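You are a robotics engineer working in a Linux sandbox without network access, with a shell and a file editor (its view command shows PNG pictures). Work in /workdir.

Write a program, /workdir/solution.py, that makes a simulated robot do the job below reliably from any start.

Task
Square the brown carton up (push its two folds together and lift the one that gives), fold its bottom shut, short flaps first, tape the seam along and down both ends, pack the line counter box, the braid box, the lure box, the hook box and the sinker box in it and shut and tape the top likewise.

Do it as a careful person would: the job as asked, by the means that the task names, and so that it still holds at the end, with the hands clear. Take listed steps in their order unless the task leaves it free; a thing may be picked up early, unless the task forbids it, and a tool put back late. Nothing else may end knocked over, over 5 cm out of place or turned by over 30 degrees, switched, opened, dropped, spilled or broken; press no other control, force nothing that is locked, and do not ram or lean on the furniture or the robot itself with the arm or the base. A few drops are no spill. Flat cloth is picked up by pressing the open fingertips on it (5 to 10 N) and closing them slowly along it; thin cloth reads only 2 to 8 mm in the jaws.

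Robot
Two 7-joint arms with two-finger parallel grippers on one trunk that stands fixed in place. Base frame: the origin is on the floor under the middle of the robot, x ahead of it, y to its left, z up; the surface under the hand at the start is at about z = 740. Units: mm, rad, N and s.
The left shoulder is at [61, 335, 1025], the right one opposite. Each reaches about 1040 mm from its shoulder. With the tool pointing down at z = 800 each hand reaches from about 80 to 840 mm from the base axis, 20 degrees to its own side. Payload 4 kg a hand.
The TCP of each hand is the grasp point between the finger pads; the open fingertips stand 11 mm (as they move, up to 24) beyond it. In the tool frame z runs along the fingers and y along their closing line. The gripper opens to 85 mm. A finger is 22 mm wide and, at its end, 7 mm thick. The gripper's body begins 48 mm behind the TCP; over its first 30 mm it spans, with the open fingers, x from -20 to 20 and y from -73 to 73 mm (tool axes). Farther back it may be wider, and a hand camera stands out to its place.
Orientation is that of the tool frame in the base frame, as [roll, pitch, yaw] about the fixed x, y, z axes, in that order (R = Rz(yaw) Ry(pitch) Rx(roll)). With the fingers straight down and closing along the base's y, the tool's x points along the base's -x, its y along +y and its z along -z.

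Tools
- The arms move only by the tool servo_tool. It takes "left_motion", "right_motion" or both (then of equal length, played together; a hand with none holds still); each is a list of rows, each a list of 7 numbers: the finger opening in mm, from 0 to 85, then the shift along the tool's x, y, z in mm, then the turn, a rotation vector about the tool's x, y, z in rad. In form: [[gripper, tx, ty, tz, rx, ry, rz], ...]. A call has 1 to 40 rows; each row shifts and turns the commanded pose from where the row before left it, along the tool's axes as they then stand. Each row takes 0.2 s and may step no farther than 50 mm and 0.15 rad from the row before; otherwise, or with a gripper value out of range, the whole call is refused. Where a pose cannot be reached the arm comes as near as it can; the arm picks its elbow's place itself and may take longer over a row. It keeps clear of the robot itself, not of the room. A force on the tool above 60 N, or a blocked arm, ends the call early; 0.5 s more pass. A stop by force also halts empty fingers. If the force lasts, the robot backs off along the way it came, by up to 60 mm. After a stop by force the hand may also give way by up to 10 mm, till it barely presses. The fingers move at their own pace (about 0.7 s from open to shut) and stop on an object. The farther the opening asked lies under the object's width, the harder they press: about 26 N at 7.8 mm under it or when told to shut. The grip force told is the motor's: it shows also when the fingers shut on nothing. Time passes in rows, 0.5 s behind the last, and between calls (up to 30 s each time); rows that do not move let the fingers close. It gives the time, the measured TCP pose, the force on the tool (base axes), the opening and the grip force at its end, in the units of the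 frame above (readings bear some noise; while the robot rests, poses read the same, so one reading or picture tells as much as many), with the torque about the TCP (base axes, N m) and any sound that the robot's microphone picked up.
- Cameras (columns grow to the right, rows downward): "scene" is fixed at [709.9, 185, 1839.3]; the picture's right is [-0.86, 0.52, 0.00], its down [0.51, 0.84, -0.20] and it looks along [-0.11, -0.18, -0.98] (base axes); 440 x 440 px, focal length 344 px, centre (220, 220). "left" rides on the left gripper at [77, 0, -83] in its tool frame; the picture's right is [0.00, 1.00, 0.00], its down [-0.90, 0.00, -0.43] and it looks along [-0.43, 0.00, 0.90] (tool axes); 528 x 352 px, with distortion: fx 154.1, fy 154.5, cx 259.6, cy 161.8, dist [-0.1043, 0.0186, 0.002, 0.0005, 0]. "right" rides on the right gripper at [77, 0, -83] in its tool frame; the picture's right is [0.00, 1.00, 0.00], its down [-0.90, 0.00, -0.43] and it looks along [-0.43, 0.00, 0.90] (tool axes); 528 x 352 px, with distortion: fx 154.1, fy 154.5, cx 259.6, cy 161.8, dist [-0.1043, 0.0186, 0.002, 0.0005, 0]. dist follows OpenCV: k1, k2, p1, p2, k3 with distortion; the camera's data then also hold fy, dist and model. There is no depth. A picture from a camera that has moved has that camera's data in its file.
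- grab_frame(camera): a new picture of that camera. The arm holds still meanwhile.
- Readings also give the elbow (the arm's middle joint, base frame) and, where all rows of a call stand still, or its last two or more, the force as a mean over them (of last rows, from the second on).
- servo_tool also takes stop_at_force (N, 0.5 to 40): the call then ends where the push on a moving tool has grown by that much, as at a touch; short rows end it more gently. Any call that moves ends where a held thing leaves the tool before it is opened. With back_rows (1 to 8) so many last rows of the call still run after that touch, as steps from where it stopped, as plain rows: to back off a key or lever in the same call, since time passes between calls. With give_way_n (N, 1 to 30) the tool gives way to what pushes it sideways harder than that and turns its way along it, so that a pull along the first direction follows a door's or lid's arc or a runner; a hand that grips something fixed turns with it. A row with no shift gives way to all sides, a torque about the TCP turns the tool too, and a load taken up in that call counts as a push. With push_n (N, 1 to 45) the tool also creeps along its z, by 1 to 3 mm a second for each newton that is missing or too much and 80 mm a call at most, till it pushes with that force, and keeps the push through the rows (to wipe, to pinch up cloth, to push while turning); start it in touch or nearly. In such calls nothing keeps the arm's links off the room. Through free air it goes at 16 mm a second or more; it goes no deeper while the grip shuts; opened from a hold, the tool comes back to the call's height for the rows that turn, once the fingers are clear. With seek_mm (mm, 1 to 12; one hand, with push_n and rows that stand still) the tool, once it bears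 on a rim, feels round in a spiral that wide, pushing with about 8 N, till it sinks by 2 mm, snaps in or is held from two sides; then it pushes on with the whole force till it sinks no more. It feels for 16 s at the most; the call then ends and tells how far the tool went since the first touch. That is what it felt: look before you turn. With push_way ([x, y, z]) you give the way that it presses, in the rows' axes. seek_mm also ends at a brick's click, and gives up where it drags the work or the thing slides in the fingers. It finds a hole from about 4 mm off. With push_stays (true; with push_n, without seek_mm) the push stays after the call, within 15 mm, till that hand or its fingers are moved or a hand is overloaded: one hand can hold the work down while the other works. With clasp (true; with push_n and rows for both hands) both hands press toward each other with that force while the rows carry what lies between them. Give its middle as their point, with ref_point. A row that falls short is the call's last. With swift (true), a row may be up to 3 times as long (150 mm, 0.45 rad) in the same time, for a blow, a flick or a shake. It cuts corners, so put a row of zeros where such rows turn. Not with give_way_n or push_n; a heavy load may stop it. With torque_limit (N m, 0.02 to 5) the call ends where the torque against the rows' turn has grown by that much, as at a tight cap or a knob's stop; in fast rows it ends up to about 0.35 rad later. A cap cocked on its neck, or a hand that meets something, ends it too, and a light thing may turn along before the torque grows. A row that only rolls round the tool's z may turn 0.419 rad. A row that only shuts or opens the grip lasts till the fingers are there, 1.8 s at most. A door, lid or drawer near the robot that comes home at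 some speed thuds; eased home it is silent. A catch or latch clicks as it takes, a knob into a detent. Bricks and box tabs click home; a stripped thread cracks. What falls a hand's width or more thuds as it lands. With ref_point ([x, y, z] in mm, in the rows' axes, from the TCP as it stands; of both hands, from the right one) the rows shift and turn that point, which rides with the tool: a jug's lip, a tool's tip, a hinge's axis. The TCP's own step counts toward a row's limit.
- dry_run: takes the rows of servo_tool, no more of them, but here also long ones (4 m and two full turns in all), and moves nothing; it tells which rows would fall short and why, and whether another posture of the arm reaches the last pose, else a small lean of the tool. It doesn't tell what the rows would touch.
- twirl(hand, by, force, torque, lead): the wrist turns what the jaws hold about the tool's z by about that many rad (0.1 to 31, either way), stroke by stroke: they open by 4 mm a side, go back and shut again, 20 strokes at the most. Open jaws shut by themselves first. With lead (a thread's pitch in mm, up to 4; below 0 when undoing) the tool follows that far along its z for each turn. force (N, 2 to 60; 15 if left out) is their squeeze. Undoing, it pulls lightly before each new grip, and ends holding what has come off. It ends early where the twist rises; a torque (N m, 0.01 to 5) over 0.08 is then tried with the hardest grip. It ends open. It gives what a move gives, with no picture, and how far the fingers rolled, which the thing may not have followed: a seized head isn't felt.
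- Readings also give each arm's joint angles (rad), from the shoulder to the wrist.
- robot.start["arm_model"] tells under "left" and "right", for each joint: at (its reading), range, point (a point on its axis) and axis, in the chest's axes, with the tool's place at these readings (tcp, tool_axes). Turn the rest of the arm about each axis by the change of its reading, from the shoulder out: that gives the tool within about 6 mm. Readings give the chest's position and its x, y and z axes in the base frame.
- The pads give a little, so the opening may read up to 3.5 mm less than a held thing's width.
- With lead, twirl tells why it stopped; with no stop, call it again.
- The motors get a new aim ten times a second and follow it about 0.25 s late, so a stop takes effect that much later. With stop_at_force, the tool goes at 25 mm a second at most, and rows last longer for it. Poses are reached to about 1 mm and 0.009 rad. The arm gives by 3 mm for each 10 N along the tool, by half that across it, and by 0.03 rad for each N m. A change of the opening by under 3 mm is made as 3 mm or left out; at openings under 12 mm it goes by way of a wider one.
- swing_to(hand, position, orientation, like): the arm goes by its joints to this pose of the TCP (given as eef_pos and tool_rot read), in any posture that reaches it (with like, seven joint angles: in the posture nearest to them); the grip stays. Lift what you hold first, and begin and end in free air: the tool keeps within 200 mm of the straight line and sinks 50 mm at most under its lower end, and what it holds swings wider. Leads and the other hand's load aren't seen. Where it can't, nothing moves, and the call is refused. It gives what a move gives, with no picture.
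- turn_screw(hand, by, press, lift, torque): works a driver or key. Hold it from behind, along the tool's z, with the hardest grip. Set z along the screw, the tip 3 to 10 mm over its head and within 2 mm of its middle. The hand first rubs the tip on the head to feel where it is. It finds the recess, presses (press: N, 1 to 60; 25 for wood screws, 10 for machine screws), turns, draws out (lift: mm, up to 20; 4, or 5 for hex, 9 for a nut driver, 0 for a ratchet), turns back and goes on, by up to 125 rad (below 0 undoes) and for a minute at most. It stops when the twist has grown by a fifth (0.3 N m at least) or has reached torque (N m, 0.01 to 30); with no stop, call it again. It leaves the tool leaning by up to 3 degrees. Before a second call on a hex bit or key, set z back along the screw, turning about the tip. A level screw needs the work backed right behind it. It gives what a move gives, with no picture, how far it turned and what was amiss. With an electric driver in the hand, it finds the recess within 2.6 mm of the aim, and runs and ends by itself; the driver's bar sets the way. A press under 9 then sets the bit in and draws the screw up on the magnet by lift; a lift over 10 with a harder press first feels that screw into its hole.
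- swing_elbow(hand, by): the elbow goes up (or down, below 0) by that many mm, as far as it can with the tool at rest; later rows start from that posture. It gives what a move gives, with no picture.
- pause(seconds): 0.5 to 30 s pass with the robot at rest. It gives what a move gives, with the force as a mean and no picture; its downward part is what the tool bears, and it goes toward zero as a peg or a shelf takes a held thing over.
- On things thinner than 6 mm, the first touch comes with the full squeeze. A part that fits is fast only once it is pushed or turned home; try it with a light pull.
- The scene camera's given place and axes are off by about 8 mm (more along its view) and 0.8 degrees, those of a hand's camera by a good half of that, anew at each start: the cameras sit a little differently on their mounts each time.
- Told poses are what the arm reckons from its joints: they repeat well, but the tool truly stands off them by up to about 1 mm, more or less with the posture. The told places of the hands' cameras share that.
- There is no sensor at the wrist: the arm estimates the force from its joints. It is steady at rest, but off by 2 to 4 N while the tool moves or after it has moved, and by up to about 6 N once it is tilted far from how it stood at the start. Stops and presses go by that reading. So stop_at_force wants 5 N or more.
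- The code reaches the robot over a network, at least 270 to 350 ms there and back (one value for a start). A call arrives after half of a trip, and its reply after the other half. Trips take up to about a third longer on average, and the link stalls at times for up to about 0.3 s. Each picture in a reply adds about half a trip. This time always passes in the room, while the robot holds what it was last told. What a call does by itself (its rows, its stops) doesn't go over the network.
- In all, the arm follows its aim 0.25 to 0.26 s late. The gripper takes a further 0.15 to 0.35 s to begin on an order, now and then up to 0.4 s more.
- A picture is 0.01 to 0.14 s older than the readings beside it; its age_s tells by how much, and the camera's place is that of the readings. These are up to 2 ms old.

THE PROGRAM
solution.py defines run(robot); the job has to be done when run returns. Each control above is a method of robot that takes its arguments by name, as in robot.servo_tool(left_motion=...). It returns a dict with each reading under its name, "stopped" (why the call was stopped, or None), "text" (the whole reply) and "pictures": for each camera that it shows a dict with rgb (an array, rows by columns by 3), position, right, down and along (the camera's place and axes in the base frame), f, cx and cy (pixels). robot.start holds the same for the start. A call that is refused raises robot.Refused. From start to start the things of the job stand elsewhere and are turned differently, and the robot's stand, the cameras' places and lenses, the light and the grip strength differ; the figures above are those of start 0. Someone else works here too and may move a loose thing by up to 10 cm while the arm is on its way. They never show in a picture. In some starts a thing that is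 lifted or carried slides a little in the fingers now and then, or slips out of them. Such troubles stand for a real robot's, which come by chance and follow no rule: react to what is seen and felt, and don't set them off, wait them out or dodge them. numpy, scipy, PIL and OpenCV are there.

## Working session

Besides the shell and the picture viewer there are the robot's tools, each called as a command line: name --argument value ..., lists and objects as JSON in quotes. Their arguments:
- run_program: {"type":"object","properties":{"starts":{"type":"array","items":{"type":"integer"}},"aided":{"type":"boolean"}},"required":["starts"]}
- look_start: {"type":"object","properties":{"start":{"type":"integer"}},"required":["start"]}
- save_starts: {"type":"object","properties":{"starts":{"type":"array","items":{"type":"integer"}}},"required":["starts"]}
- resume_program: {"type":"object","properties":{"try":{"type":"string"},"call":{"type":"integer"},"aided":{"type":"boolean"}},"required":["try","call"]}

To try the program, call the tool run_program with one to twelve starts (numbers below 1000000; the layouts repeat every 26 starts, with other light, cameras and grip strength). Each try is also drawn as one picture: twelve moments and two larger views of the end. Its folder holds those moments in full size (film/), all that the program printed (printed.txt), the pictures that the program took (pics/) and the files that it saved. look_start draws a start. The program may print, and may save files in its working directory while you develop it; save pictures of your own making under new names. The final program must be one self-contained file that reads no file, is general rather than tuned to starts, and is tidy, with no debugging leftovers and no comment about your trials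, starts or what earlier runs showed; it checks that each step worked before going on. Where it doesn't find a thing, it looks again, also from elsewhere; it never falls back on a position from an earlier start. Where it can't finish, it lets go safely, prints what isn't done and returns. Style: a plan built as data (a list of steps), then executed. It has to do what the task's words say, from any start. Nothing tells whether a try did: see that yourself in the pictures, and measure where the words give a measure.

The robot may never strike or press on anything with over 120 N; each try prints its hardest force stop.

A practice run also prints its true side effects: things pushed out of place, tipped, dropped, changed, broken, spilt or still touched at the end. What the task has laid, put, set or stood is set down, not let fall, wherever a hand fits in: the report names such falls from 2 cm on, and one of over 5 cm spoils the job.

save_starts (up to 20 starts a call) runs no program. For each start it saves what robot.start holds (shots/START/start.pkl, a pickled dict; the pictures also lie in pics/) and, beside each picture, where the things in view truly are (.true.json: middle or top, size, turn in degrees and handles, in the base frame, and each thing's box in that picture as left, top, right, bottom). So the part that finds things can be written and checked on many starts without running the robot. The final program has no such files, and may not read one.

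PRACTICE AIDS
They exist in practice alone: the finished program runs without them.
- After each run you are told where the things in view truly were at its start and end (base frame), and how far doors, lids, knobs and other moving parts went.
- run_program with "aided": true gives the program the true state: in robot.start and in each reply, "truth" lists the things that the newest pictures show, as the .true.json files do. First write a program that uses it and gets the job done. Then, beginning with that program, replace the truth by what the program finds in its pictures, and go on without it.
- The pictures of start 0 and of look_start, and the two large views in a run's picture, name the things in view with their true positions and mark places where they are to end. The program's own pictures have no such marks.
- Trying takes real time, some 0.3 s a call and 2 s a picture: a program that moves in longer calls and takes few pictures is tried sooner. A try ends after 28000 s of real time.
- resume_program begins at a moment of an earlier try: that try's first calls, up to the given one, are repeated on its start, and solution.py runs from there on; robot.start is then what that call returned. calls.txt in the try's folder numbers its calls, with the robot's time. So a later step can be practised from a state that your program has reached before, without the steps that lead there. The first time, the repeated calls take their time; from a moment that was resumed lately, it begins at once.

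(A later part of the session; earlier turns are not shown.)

View /workdir/v/e23.png

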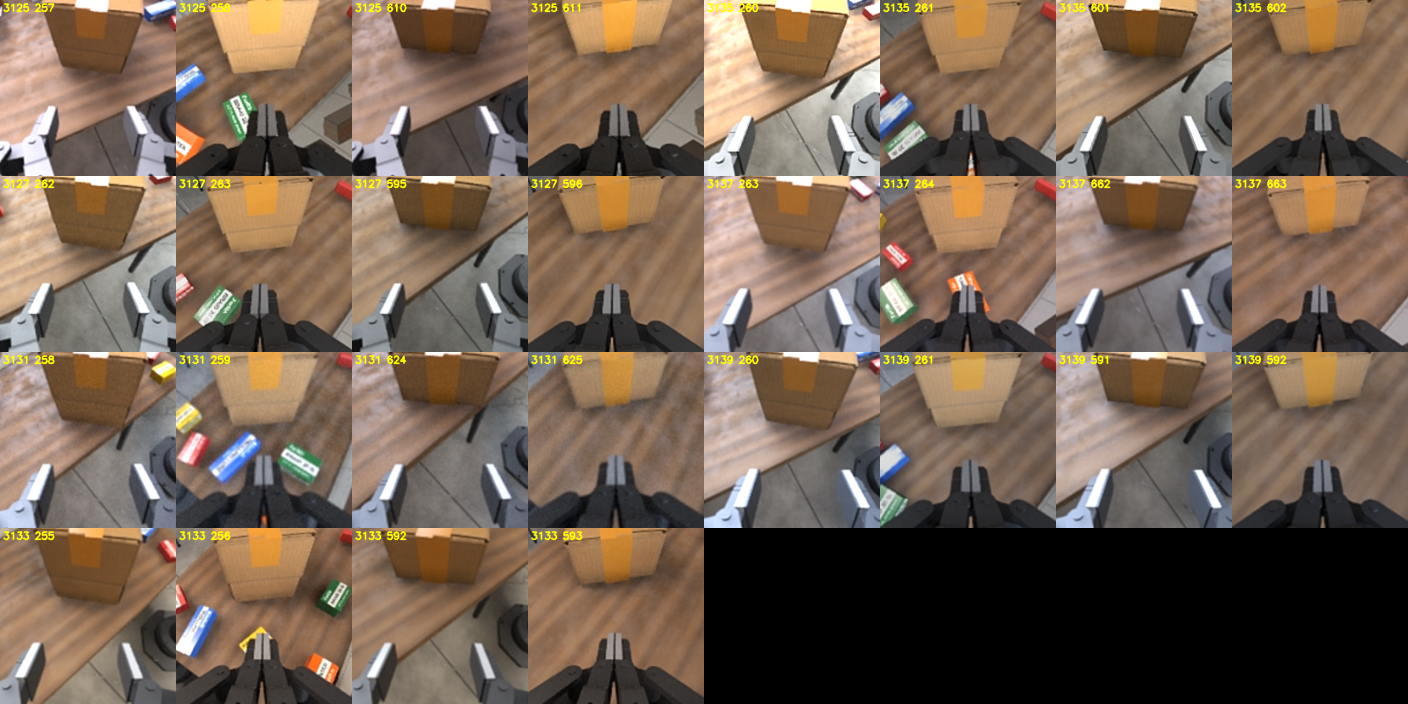

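View /workdir/v/x.png

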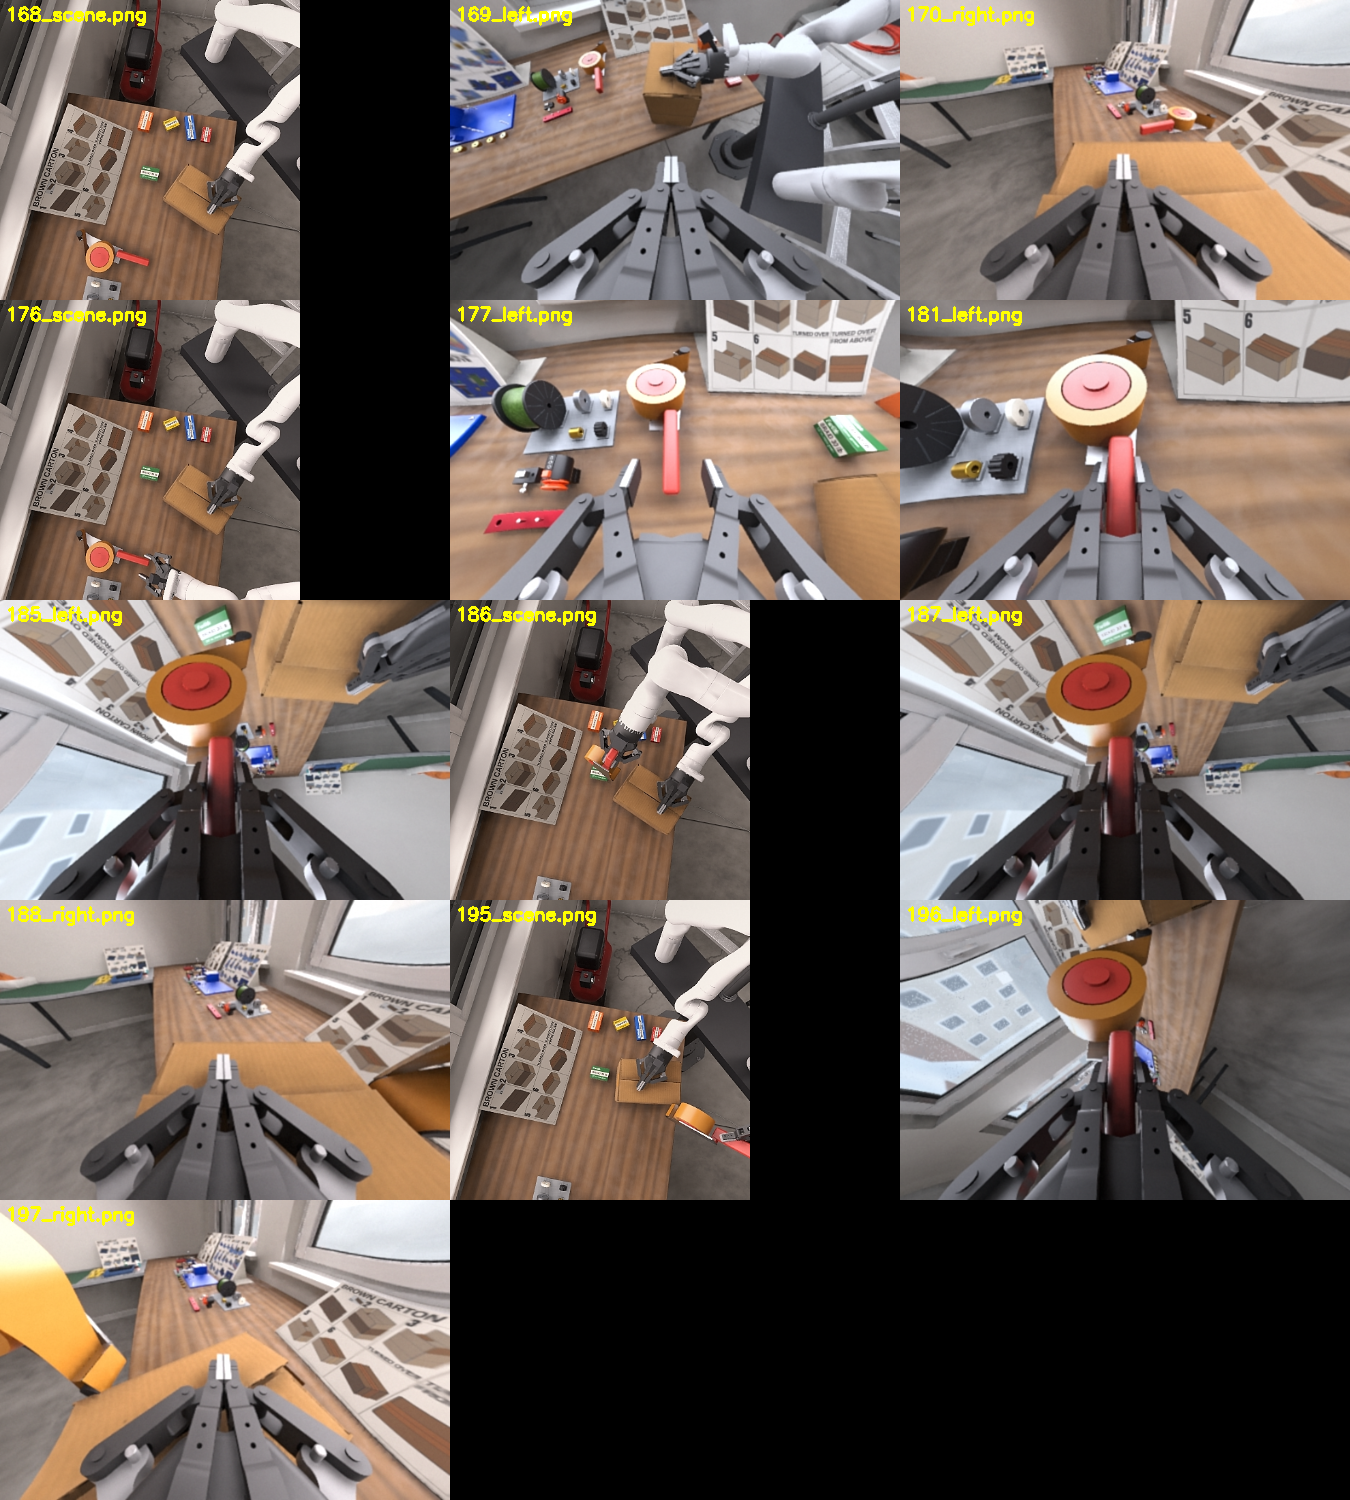

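```bash
cd /workdir && cat mk.sh; cat dev/peek.py; cat dev/corner.py | head -30; cat src/50_job.py; cat src/90_plan.py
```

```text
#!/bin/bash
# mk.sh: final; mk.sh dev [exp.py]: with the shim
cd /workdir
if [ "$1" = dev ]; then shift
{ cat src/*.py; python3 - <<'P'
import pickle
d=pickle.load(open('/workdir/shots/0/start.pkl','rb'))
print('\nSTART0 =',{k:d[k] for k in ('arm_model','chest position','chest axes')})
P
cat dev/shim.py "$@"; } > solution.py
else cat src/*.py > solution.py; fi
cat src/*.py > lib.py
python3 -m py_compile solution.py
def run(robot):
    Dev.log=open('log.txt','w'); r=robot.start; LOG(r['text'][:1500])
    r=robot.pause(seconds=0.5); LOG(r['text'][:1500])
    for c in MOUNT_SPREAD:
        Dev.truth.update({t['name'].replace('brown carton ',''): t for t in robot.grab_frame(camera=c).get('truth',[])})
    c=Carton(); c.lying=False; c.put(upright(600,100,792,92)); s,tilt=true_carton(c); W=upright(*s[:4]); LOG(s,tilt)
    for h in HANDS:
        M=pose(r[h+'_eef_pos'], Rotation.from_euler('xyz', r[h+'_tool_rot']).as_matrix())
        if h=='left':
            G=inverse(W)@M@inverse(GUN_GRASP); print('roller',apply(G,Gun.ROLLER),'nose',G[:3,0]*100,'axle',G[:3,2]*100)
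        else: print('right',apply(inverse(W),M[:3,3]))
    print(Dev.truth.get('red tape gun'))
def run(robot):
    Dev.log=open('log.txt','w'); job=Job(Proxy(robot)); Dev.job=job; arms=job.arms; r=job.robot
    for c in MOUNT_SPREAD: r.grab_frame(camera=c)
    c=Carton(); c.lying=False; c.put(upright(600,100,792,92)); s,tilt=true_carton(c); W=upright(*s[:4])
    arms.opening.update(left=0,right=0); arms.aim['left']=W@gun_at(80,59,40)@GUN_GRASP
    def show(tag):
        G=inverse(W)@arms.pose('left')@inverse(GUN_GRASP); t=r.grab_frame(camera='scene').get('truth',[]); t=[x for x in t if 'gun' in x['name']]
        if t:
            h,m=apply(inverse(W),[t[0]['handles'][0],t[0]['centre']]); a=np.degrees(np.arctan2(*(h-m)[[2,0]]))+10.4
            roller=h+230*vec(-cos(a),0,-sin(a))-29.5*vec(-sin(a),0,cos(a))
        print(tag,'hand says',apply(G,Gun.ROLLER),'true',roller if t else None,'F',arms.force('left')@W[:3,:3],'M',np.array(arms.told['left_moment'])@W[:3,1],'g',arms.width('left'),re.findall('heard:(.*)',arms.told['text']))
    def roll(st,speed=30): arms.move(left=[W@gun_at(*x)@GUN_GRASP for x in st],speed=speed,rest=1); show(st[-1])
    show('start')
    for st in WAY: roll(st)
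    for st in CUTTING:
        roll([st])
        if arms.heard('snap'): break
    roll(AWAY,60); roll([(230,90,45)],60); r.grab_frame(camera='left')


# ---------------------------------------------------------------- what is known while the job goes on

BOXES = {'line counter box': ((85, 52, 40), (27, 7, 0.8, 150)),
         'braid box': ((75, 52, 36), (120, 45, 0.25, 70)),
         'lure box': ((110, 38, 28), (217, 25, 0.4, 110)),
         'hook box': ((66, 38, 24), (4, 11, 0.5, 175)),
         'sinker box': ((60, 44, 28), (54, 10, 0.6, 150))}
ON_LEGS, ON_BOTTOM = TABLE + 126, TABLE + 52      # height of the carton's middle
TABLE_TOP = block(np.eye(4), (150, 1500), (-900, 900), (0, TABLE))
OVERHEAD = block(np.eye(4), (-500, 1500), (-900, 900), (1560, 2500))
TRIES = 3


class Job:
    def __init__(self, robot):
        self.robot = robot
        self.mounts = {camera: np.zeros(6) for camera in MOUNT_SPREAD}
        self.casts = {camera: colour_cast(robot.start['pictures'][camera]) for camera in MOUNT_SPREAD}
        self.carton, self.gun = Carton(), Gun()
        self.boxes = {name: Box(name, *looks) for name, looks in BOXES.items()}
        self.packed, self.held = [], {}
        self.grasp, self.first_glimpse = {}, {}      # a grasp is a held thing's pose in the tool frame
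        self.edge = self.leaflet = self.box_places = self.gun_home = self.gun_rest = None
        self.arms = Arms(robot, self.obstacles)

    def things(self, *but):
        """Blocks of the things that are in no hand."""
        return [part for thing in (self.carton, self.gun, *self.boxes.values())
                if thing not in but and thing not in self.held.values() for part in thing.bulk()]

    def obstacles(self):
        if self.gun_home is None:
            return [(raised(TABLE_TOP[0], 150), TABLE_TOP[1]), OVERHEAD]
        return self.room() + self.things()

    def room(self):
        """The table, the overhead camera's space, the sloping leaflet, the wall and the clutter beyond the gun."""
        return [TABLE_TOP, OVERHEAD, block(self.leaflet @ pose(rotation=turn(X, 36)), (0, 700), (0, 300), (-200, 0)),
                block(self.leaflet, (-900, 1200), (260, 500), (0, 1200)),
                block(self.gun_home, (-200, 600), (100, 700), (-30, 60))]

    def contents(self, *but):
        return [part for box in self.packed if box not in but for part in box.blocks()]

    def take(self, *cameras, gain=1):
        """New views; a gain brightens them, for things in the shade."""
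        arms = self.arms.body('left') + self.arms.body('right')
        pictures = {camera: self.robot.grab_frame(camera=camera)['pictures'][camera] for camera in cameras or MOUNT_SPREAD}
        return [View(camera, dict(picture, rgb=picture['rgb'] * float(gain)), self.casts[camera], self.mounts, arms)
                for camera, picture in pictures.items()]

    def stand_by(self, target, nearer=0, hands=HANDS):
        """Hands to where their cameras look at a place from either side."""
        for hand in hands:
            eyes = [target + (-130 - nearer - k, (300 - nearer) * SIDE[hand], 330 + k / 3) for k in range(0, 250, 60)]
            with contextlib.suppress(NoWay):
                self.arms.travel(hand, [self.arms.roomy(hand, [camera_at(eye, target) for eye in eyes])])

    def park(self, hand):
        """A hand out of the other's way, with its camera still on the carton."""
        self.arms.travel(hand, [camera_at(vec(360, 40 + 490 * SIDE[hand], 1130), vec(600, 90, TABLE))])

    def bring_both(self, paths):
        """Bring both hands to the starts of their paths.  If the left arm bars the way, the right one goes first."""
        try:
            self.arms.travel('left', paths['left'], others=paths['right'])
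            self.arms.travel('right', paths['right'])
        except NoWay:
            self.park('left')
            self.arms.travel('right', paths['right'], others=paths['left'])
            self.arms.travel('left', paths['left'])

    def sight_carton(self, views, unknown):
        """Fit the carton to pictures; unknown gives the range of each angle that may have changed much."""
        carton, others = self.carton, self.things(self.carton, *self.packed)
        carton.spread[4:] = [0, 0, 5 * (carton.angle > 5 or 6 in unknown)] + [0] * 8 if carton.lying else \
            [0.5, 0.5, 3] + [8] * 4 + [2 * (carton.state[11] < 45)] * 4
        first, before = carton.state.copy(), carton.middle()
        grids = [(18, 6, range(-6, 7, 3)), (120, 8, range(-32, 33, 4))]
        for attempt in range(5 if unknown else 3):
            carton.state = first.copy()
            if attempt < 2:
                search(carton, views, *grids[attempt], others)
            else:
                carton.state[list(unknown)] = [np.linspace(*ends, 7)[2 * attempt - 3] for ends in unknown.values()]
                find(carton, views, others)
            for _ in range(2 * bool(unknown)):
                if not carton.lying:
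                    refine([carton], views, others, (4, 2))
                for k, (low, high) in unknown.items():
                    search(carton, views, 18 * carton.lying, 6, np.arange(low, high + 1, 3) - carton.state[k], others, k)
                search(carton, views, 9, 3, range(-2, 3, 2), others)
            refine([carton], views, others)
            if agreement(carton, views, others)[0] > 0.3:
                for box in self.packed:
                    box.put(carton.middle() @ inverse(before) @ box.place())
                return True
        carton.state = first
        return False

    def see_carton(self, unknown=(), hands=()):
        """Look at the carton; the named hands are free to go and look.  Gives its middle, level."""
        for attempt in range(TRIES):
            self.stand_by(self.carton.middle()[:3, 3], 70 * attempt, hands)
            if self.sight_carton(self.take(), self.carton.any_shape() if attempt else dict(unknown)):
                return upright(*self.carton.middle()[:3, 3], self.carton.state[3])
        raise Trouble('the carton is not to be seen')

    def sight(self, thing, views):
        """Fit a thing on the table to pictures: near its last place, else anywhere."""
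        others, first, attitude = self.things(thing, *self.packed), thing.state.copy(), thing.attitude
        if thing.fallen:
            edges, colour = best_attitude(thing, lambda: find(thing, views, others), [TABLE])
        else:
            search(thing, views, 12, 3, range(-6, 7, 3), others)
            refine([thing], views, others)
            edges, colour = agreement(thing, views, others)
            if edges < 0.5 or colour < 0.15:
                edges, colour = find(thing, views, others)
        if edges < 0.45 or colour < 0.15:
            thing.lie(attitude, TABLE)
            thing.state = first
            return False
        return True

    def see(self, thing, hands):
        """Look at a thing on the table, if need be from elsewhere too."""
        for attempt in range(TRIES + 1):
            if attempt:
                self.stand_by(thing.place()[:3, 3] * (0.8 if thing is self.gun else 1, 1, 1), 70 * (attempt - 1), hands)
            if self.sight(thing, self.take('scene', *hands)):
                return thing.place()
            thing.fallen |= attempt > 0
        raise Trouble('the %s is not to be seen' % thing.name)

    def approach(self, hand, thing, path, later=()):
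        """Bring a hand to the start of its path to a thing and look again; gives how far the thing is off its place."""
        before = thing.place()
        self.arms.travel(hand, path, later)
        there = self.arms.aim[hand]
        off = max(apart(self.see(thing, [hand]), before))
        if self.arms.aim[hand] is not there:      # it had to go and look from elsewhere
            self.arms.travel(hand, path, later)
        return off

    def pick(self, hand, thing):
        """Take note that the jaws have closed on a thing."""
        arms, tool = self.arms, inverse(self.arms.pose(hand))
        self.held[hand], self.grasp[hand], thing.fallen = thing, tool @ thing.place(), False
        arms.load[hand] = [(tool @ M, half) for M, half in thing.bulk()]
        arms.least_width[hand] = (arms.width(hand) + arms.opening[hand]) / 2
        if thing is not self.carton:
            self.first_glimpse[hand] = self.glimpse(hand)

    def glimpse(self, hand):
        """How far off its grasp the hand's camera sees the held thing; None if that is not clear."""
        thing, views, fits = self.held[hand], self.take(hand), []
        usual, thing.spread = thing.spread, vec(8, 3, 6, 1.5, 1.5, 8)
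        for slid in (False, True):
            thing.hold(self.arms.pose(hand) @ self.grasp[hand])
            if slid:
                search(thing, views, 36, 3, range(-18, 19, 3), angle=5, across=Z)
            refine([thing], views, reaches=(6, 4, 3, 2, 1.5) if slid else (12, 9, 6, 4, 3, 2, 1.5))
            fits.append((agreement(thing, views)[0] - 0.05 * slid, thing.state.copy()))
        thing.spread = usual
        edges, state = max(fits, key=lambda fit: fit[0])
        return state if edges > 0.5 else None

    def slide(self, hand):
        """How far the held thing has slid and turned between the jaws since it was taken; None if that is not clear."""
        first, now = self.first_glimpse[hand], self.glimpse(hand)
        return None if first is None or now is None else (now - first) * (1, 0, 1, 0, 0, 1)

    def present_grasp(self, hand):
        thing, slide = self.held[hand], self.slide(hand)
        thing.state[:] = 0 if slide is None else slide
        return inverse(self.arms.pose(hand)) @ thing.place()

    def let_go(self, hand, opening, rests):
        """Open a hand.  What it held is taken to rest at the given pose."""
        self.held.pop(hand).put(rests)
        self.arms.load[hand] = ()
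        self.arms.grip(**{hand: opening})

    def under(self, hand, height):
        """Where the thing of a hand would come to lie if it dropped straight down."""
        M = self.arms.pose(hand) @ self.grasp[hand]
        return upright(*M[:2, 3], height, yaw_of(M))

    def least_lean(self, hand, make, leans, spare=8):
        """The first of these leans at which the poses made with it are all within reach."""
        room = [self.arms.chain[hand].spare_reach(*make(lean)) for lean in leans]
        return leans[int(np.argmax(np.minimum(room, spare)))]

    def best_spot(self, height, works, off_boxes):
        """Where the carton best stands: on the table, off the other things, and in reach for the works.

        Each work is a hand and the poses that it has to take, in the carton's frame.
        """
        loose = outline([part for box in self.boxes.values() if box not in self.packed for part in box.blocks()], 5)
        hand = self.gun.place() @ GUN_GRASP
        arm = np.vstack([np.linspace(hand[:3, 3], wrist(hand), 8), np.linspace(wrist(hand), self.arms.chain['left'].shoulder, 14)])
        places = np.array([(x, y, height) for x in range(440, 760, 10) for y in range(-60, 300, 10)], float)
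        best = -np.inf, None
        for yaw in range(75, 111, 5):
            R = turn(Z, yaw)

            def outside(points, half):
                out = np.abs((points - places[:, None]) @ R) - half
                return (np.linalg.norm(np.maximum(out, 0), axis=2) + np.minimum(out.max(axis=2), 0)).min(axis=1)

            corners = places[:, None] + np.array([(114 * a, 79 * b, 0) for a in (1, -1) for b in (1, -1)]) @ R.T
            rooms = [-apply(inverse(self.edge), corners)[..., 1].max(axis=1) + 5,
                     -apply(inverse(self.leaflet), corners)[..., 1].max(axis=1) - 30,
                     outside(loose, (114, 79, 200)) - off_boxes, outside(arm, (114, 79, 60)) - 55]
            for hand, poses in works:
                wrists = places[:, None] + np.array([wrist(M) for M in poses]) @ R.T
                arms = wrists - self.arms.chain[hand].shoulder
                stretch = np.linalg.norm(arms, axis=2)
                elbow = np.arccos(np.clip((stretch - 78600 / stretch) / 628, -1, 1))
                bend = np.arccos((arms * (np.array([M[:3, 2] for M in poses]) @ R.T)).sum(axis=2) / stretch) - elbow
                crossing = 130 + SIDE[hand] * wrists[..., 1]
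                rooms += [2 * np.min([720 - stretch, stretch - 290], axis=(0, 2)), np.min([150 * (1.9 - bend), crossing], axis=(0, 2))]
            marks = sum(np.minimum(room, 25) + 3 * np.minimum(room, 0) for room in rooms)
            marks -= abs(yaw - 90) / 4 + np.linalg.norm(places[:, :2] - (580, 100), axis=1) / 50
            if marks.max() > best[0]:
                best = marks.max(), pose(places[marks.argmax()], R)
        return best[1]


def find_flat(job, views):
    """Find the flat carton in the scene picture, then in those of the hands, whose nearer cameras tell its place better."""
    carton = job.carton
    for mount in job.mounts.values():
        mount[:] = 0
    find(carton, views[:1])
    seen_from_above = carton.state[:3].copy()
    search(carton, views[1:], 40, 4, range(-4, 5, 2))
    refine([carton], views[1:])
    job.mounts['scene'][:3] = (carton.state[:3] - seen_from_above) @ views[0].told[:3, :3]
    refine([carton], views, reaches=(7, 5, 4, 3, 2), mounts=job.mounts)
    return agreement(carton, views)[0] > 0.4


def look_round(job):
    """Find everything, and from several sides, which also tells how the cameras sit on their mounts."""
    carton, gun, arms = job.carton, job.gun, job.arms
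    for attempt in range(TRIES):
        job.stand_by(vec(600, 60, TABLE + 40), 70 * attempt)
        views = job.take()
        if find_flat(job, views):
            break
    else:
        raise Trouble('the flat carton is not to be seen')
    middle, near = apply(carton.place(), [(0, 0, 0), (-230, -60, 0)])
    sights = {'left': [(vec(640, 330, 1090), vec(1000, 120, TABLE), Z), (middle + (-40, 30, 330), middle, X),
                       (middle + (-100, 20, 280), middle - 30 * X, Y)],
              'right': [(near + (20, -30, 330), near, X), (near + (0, -60, 270), near + 40 * X, -Y)]}
    for hand in HANDS:
        back = arms.aim[hand]
        for place, target, up in sights[hand]:
            arms.travel(hand, [camera_at(place, target, up)])
            views += job.take(hand)
        arms.travel(hand, [back])
    refine([carton], views, reaches=(6, 4, 3, 2, 1.5), mounts=job.mounts)
    found = [carton]
    for thing in (gun, *job.boxes.values()):
        if find(thing, views, [part for other in found for part in other.bulk()])[0] > 0.4:
            found.append(thing)
    for _ in range(2):
        refine(found, views, mounts=job.mounts)
    job.edge = border(views[0], carton, 1, (-280, 450), (60, 330))
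    job.leaflet = border(views[0], carton, -1, (-130, 130), (130, 480))
    for thing in (gun, *job.boxes.values()):
        if thing not in found:
            thing.state[:2] = (900, 100) if thing is gun else near[:2]
            job.see(thing, HANDS)
    job.leaflet = job.leaflet @ pose((apply(inverse(job.leaflet), gun.place()[:3, 3])[0] + 130, 0, 0))
    job.gun_home, job.box_places = gun.place(), [box.place()[:2, 3] for box in job.boxes.values()]


# ---------------------------------------------------------------- the plan

# A box's slot is its x in the carton and its row: -1 is the far one, 1 the near one.
PLAN = [
    ('look round', look_round),
    ('slide the flat carton to a free place', slide_flat),
    ('bring the tape gun within reach', draw_gun_near),
    ('square the carton up', square_up),
    ('stand the carton bottom up', stand_up),
    ('fold the short flaps of the bottom', fold_short_flaps),
    ('fold the long flaps of the bottom', fold_long_flaps),
    ('tape the bottom', tape_seam),
    ('turn the carton over', turn_over),
    ('pack the line counter box', pack, 'line counter box', (-48, -1)),
    ('pack the braid box', pack, 'braid box', (48, -1)),
    ('pack the lure box', pack, 'lure box', (-38, 1)),
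    ('pack the hook box', pack, 'hook box', (60, 1)),
    ('pack the sinker box', pack, 'sinker box', (-2, 1)),
    ('fold the short flaps of the top', fold_short_flaps),
    ('fold the long flaps of the top', fold_long_flaps),
    ('tape the top', tape_seam),
    ('push the tape gun back to its place', push_gun_home),
    ('take the hands away', clear_hands),
]


def withdraw(job):
    """Set down what is held, draw the hands back and see how the carton stands, as far as all that can be done."""
    arms = job.arms
    with contextlib.suppress(Trouble, job.robot.Refused):
        if job.held.get('left') is job.gun and proper(inverse(job.grasp['left'])):
            lay_gun_down(job)
    for hand in HANDS:
        with contextlib.suppress(Trouble, job.robot.Refused):
            if hand in job.held:
                arms.go(**{hand: raised(arms.aim[hand], TABLE - arms.aim[hand][2, 3])}, speed=25, guard=8)
        with contextlib.suppress(Trouble, job.robot.Refused):
            if hand in job.held:
                job.held[hand].fallen = True
                job.let_go(hand, min(arms.width(hand) + 10, 85), job.under(hand, job.held[hand].state[2]))
            arms.go(**{hand: backed(arms.aim[hand], 80)}, speed=25, guard=15)
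            job.park(hand)
    if job.gun_home is not None:
        with contextlib.suppress(Trouble, job.robot.Refused):
            job.see_carton(job.carton.any_shape(), HANDS)


def carry_out(job, name, step, *details):
    """Do one step of the plan, if need be afresh; False if it cannot be done."""
    for _ in range(TRIES):
        try:
            step(job, *details)
            return True
        except (Trouble, job.robot.Refused) as trouble:
            print('Could not %s: %s.' % (name, trouble))
            withdraw(job)
    return False


def run(robot):
    job = Job(robot)
    for number, entry in enumerate(PLAN):
        if not carry_out(job, *entry):
            print('Not done: %s.' % '; '.join(name for name, *_ in PLAN[number:]))
            return
    print('The carton is packed and taped.')
```

```bash
cd /workdir && cp solution.py bak/solution_086.py && ./mk.sh dev dev/peek.py && echo ok
```

```text
ok
```

resume_program --try "086_start3129" --call 164 --aided true

```text
start 3129: the program ran to its end; ended at 450 s after 4 calls; force stops 0; side effects: pc carton back bottom is still touched; pc gun is still touched; picture: runs/087_start3129/film.png
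truly, at the start (base frame, mm): line counter box middle [534.0, -229.0, 760.0], turned 41.0 degrees; brown carton inside top [577.0, 243.0, 818.0], turned -141.0 degrees; braid box middle [651.0, -24.0, 758.0], turned 134.0 degrees; lure box middle [387.0, -92.0, 754.0], turned -119.0 degrees; hook box middle [347.0, -26.0, 752.0], turned 43.0 degrees; sinker box middle [445.0, -155.0, 754.0], turned 170.0 degrees; brown carton back bottom flap middle [433.0, 183.0, 751.0], turned to 0.0 degrees (shut 90.0, open 0.0); brown carton front bottom flap middle [549.0, 277.0, 742.0], turned to 0.0 degrees (shut 90.0, open 0.0); brown carton left bottom flap middle [579.0, 296.0, 748.0], turned to 0.0 degrees (shut 90.0, open 0.0); brown carton back wall middle [489.0, 114.0, 751.0], turned to 178.0 degrees (shut 90.0, open 0.0); brown carton left wall middle [632.0, 230.0, 748.0], turned to 2.0 degrees (shut 90.0, open 0.0); brown carton right wall middle [461.0, 92.0, 744.0], turned to 2.0 degrees (shut 90.0, open 0.0); brown carton back top flap middle [545.0, 45.0, 751.0], turned to 0.0 degrees (shut 90.0, open 0.0); brown carton front top flap middle [661.0, 139.0, 742.0], turned to 0.0 degrees (shut 90.0, open 0.0); brown carton left top flap middle [686.0, 164.0, 748.0], turned to 0.0 degrees (shut 90.0, open 0.0); carton leaflet middle [861.0, -202.0, 825.0], turned -139.0 degrees
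truly, at the end (base frame, mm): brown carton middle [481.0, 150.0, 866.0], turned -68.0 degrees; line counter box middle [534.0, -229.0, 760.0], turned 41.0 degrees; brown carton inside top [553.0, 178.0, 911.0], turned -68.0 degrees; braid box middle [651.0, -24.0, 758.0], turned 134.0 degrees; lure box middle [387.0, -92.0, 754.0], turned -119.0 degrees; hook box middle [347.0, -26.0, 752.0], turned 43.0 degrees; sinker box middle [445.0, -155.0, 754.0], turned 170.0 degrees; brown carton left bottom flap middle [525.0, 243.0, 913.0], turned to 90.0 degrees (shut 90.0, open 0.0); brown carton back bottom flap middle [591.0, 187.0, 917.0], turned to 90.3 degrees (shut 90.0, open 0.0); brown carton front bottom flap middle [517.0, 164.0, 920.0], turned to 84.9 degrees (shut 90.0, open 0.0); red tape gun middle [605.0, 50.0, 1079.0], turned -67.0 degrees; brown carton left wall middle [513.0, 279.0, 866.0], turned to 87.4 degrees (shut 90.0, open 0.0); brown carton back wall middle [627.0, 201.0, 866.0], turned to 92.6 degrees (shut 90.0, open 0.0); brown carton right bottom flap middle [583.0, 107.0, 913.0], turned to 90.0 degrees (shut 90.0, open 0.0); brown carton right wall middle [595.0, 71.0, 866.0], turned to 87.4 degrees (shut 90.0, open 0.0); brown carton back top flap middle [627.0, 201.0, 778.0], turned to 0.1 degrees (shut 90.0, open 0.0)
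truly, parts that move: brown carton back bottom flap turns from 90 (shut) to 0 (open) degrees: 0 at the start, -2.2 to 90.3 on the way, 90.3 at the end; brown carton front bottom flap turns from 90 (shut) to 0 (open) degrees: 0 at the start, 0 to 90.3 on the way, 84.9 at the end; brown carton left bottom flap turns from 90 (shut) to 0 (open) degrees: 0 at the start, 0 to 131.7 on the way, 90 at the end; brown carton back wall turns from 90 (shut) to 0 (open) degrees: 178 at the start, 45 to 178 on the way, 92.6 at the end; brown carton left wall turns from 90 (shut) to 0 (open) degrees: 2 at the start, 2 to 135 on the way, 87.4 at the end; brown carton right wall turns from 90 (shut) to 0 (open) degrees: 2 at the start, 2 to 135 on the way, 87.4 at the end; brown carton back top flap turns from 90 (shut) to 0 (open) degrees: 0 at the start, 0 to 4.3 on the way, 0.1 at the end; brown carton front top flap turns from 90 (shut) to 0 (open) degrees: 0 at the start, -0.4 to 2.9 on the way, 2.9 at the end
roller [-98.3  -6.5  71.5] nose [-11.7  -3.2 -99.3] axle [ 0.2 99.9 -3.2]
right [ 41.2 -10.7  68.5]
{'name': 'red tape gun', 'centre': [605.0, 50.0, 1079.0], 'size': [307.0, 125.0, 58.0], 'yaw': -67.0, 'tilt': 90, 'foot_top_z': [916.0, 1242.0], 'handles': [[591.0, 83.0, 1167.0]]}
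```

```bash
cd /workdir && cat runs/087_start3129/log.txt | cut -c1-400 | head -50; ls runs/087_start3129/pics; python - <<'E'
import cv2,glob,numpy as np
P=sorted(glob.glob('runs/087_start3129/pics/*.png'))[-3:]
ims=[cv2.imread(p) for p in P]; ims=[cv2.resize(i,None,fx=560/i.shape[0],fy=560/i.shape[0],interpolation=cv2.INTER_CUBIC) for i in ims]
ims=[i[:,(i.shape[1]-560)//2:(i.shape[1]+560)//2] if k<2 else i[:,-560:] for k,i in enumerate(ims)]
cv2.imwrite('v/x.png',np.hstack(ims))
E
```

```text
time_s: 447.1
left_eef_pos: [588.0, 76.4, 1139.5]
left_tool_rot: [-2.99, 0.69, -2.672]
left_force: [5.6, -11.2, 12.4]
left_moment: [-1.3, -1.18, 0.34]
left_grip_width: 27.2
left_gripper_force: 25.7
left_joint angles: [0.091, 0.538, -1.094, 1.363, 1.171, 1.408, 1.499]
left_elbow: [270.0, 320.0, 1388.9]
right_eef_pos: [548.7, 217.6, 934.7]
right_tool_rot: [-3.107, -1.34, 0.349]
right_force: [2.4, 3.5, 9.8]
right_moment: [0.22, 0.01, 0.24]
right_grip_width: 0.0
right_gripper_force: 16.9
right_joint angles: [1.45, 0.97, 0.527, 1.747, -0.902, -0.703, 0.075]
right_elbow: [108.1, 16.0, 1259.9]
left joints allow a turn about the tool's z of: [1.571, -4.887]
chest position: [-0.4, -0.3, 1024.8]
chest axes: [[1.0, 0.0, 0.0003], [0.0, 1.0, 0.0003], [-0.0003, -0.0003, 1.0]]
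heard: rip, rip
time_s: 448.4
left_eef_pos: [587.9, 76.6, 1139.5]
left_tool_rot: [-2.99, 0.69, -2.672]
left_force: [5.6, -11.1, 12.1]
left_mean force: [5.62, -11.15, 12.1]
left_moment: [-1.29, -1.16, 0.33]
left_grip_width: 27.6
left_gripper_force: 25.6
left_joint angles: [0.091, 0.538, -1.094, 1.363, 1.171, 1.408, 1.499]
left_elbow: [270.0, 320.0, 1388.9]
right_eef_pos: [548.7, 217.6, 934.7]
right_tool_rot: [-3.107, -1.34, 0.349]
right_force: [2.5, 3.5, 9.9]
right_mean force: [2.45, 3.48, 9.94]
right_moment: [0.21, 0.03, 0.25]
right_grip_width: 0.0
right_gripper_force: 16.6
right_joint angles: [1.45, 0.97, 0.527, 1.747, -0.904, -0.703, 0.075]
right_elbow: [108.1, 16.0, 1259.9]
chest position: [-0.4, -0.3, 1024.8]
chest axes: [[1.0, 0.0, 0.0003], [0.0, 1.0, 0.0003], [-0.0003, -0.0003, 1.0]]
[554.  175.4 866.2 111.7   0.    0.   87.4  90.   84.9  90.   90.3  -0.    0.    0.    0.1] 0.1109811389927351
199_scene.json
199_scene.png
200_left.json
200_left.png
201_right.json
201_right.png
```

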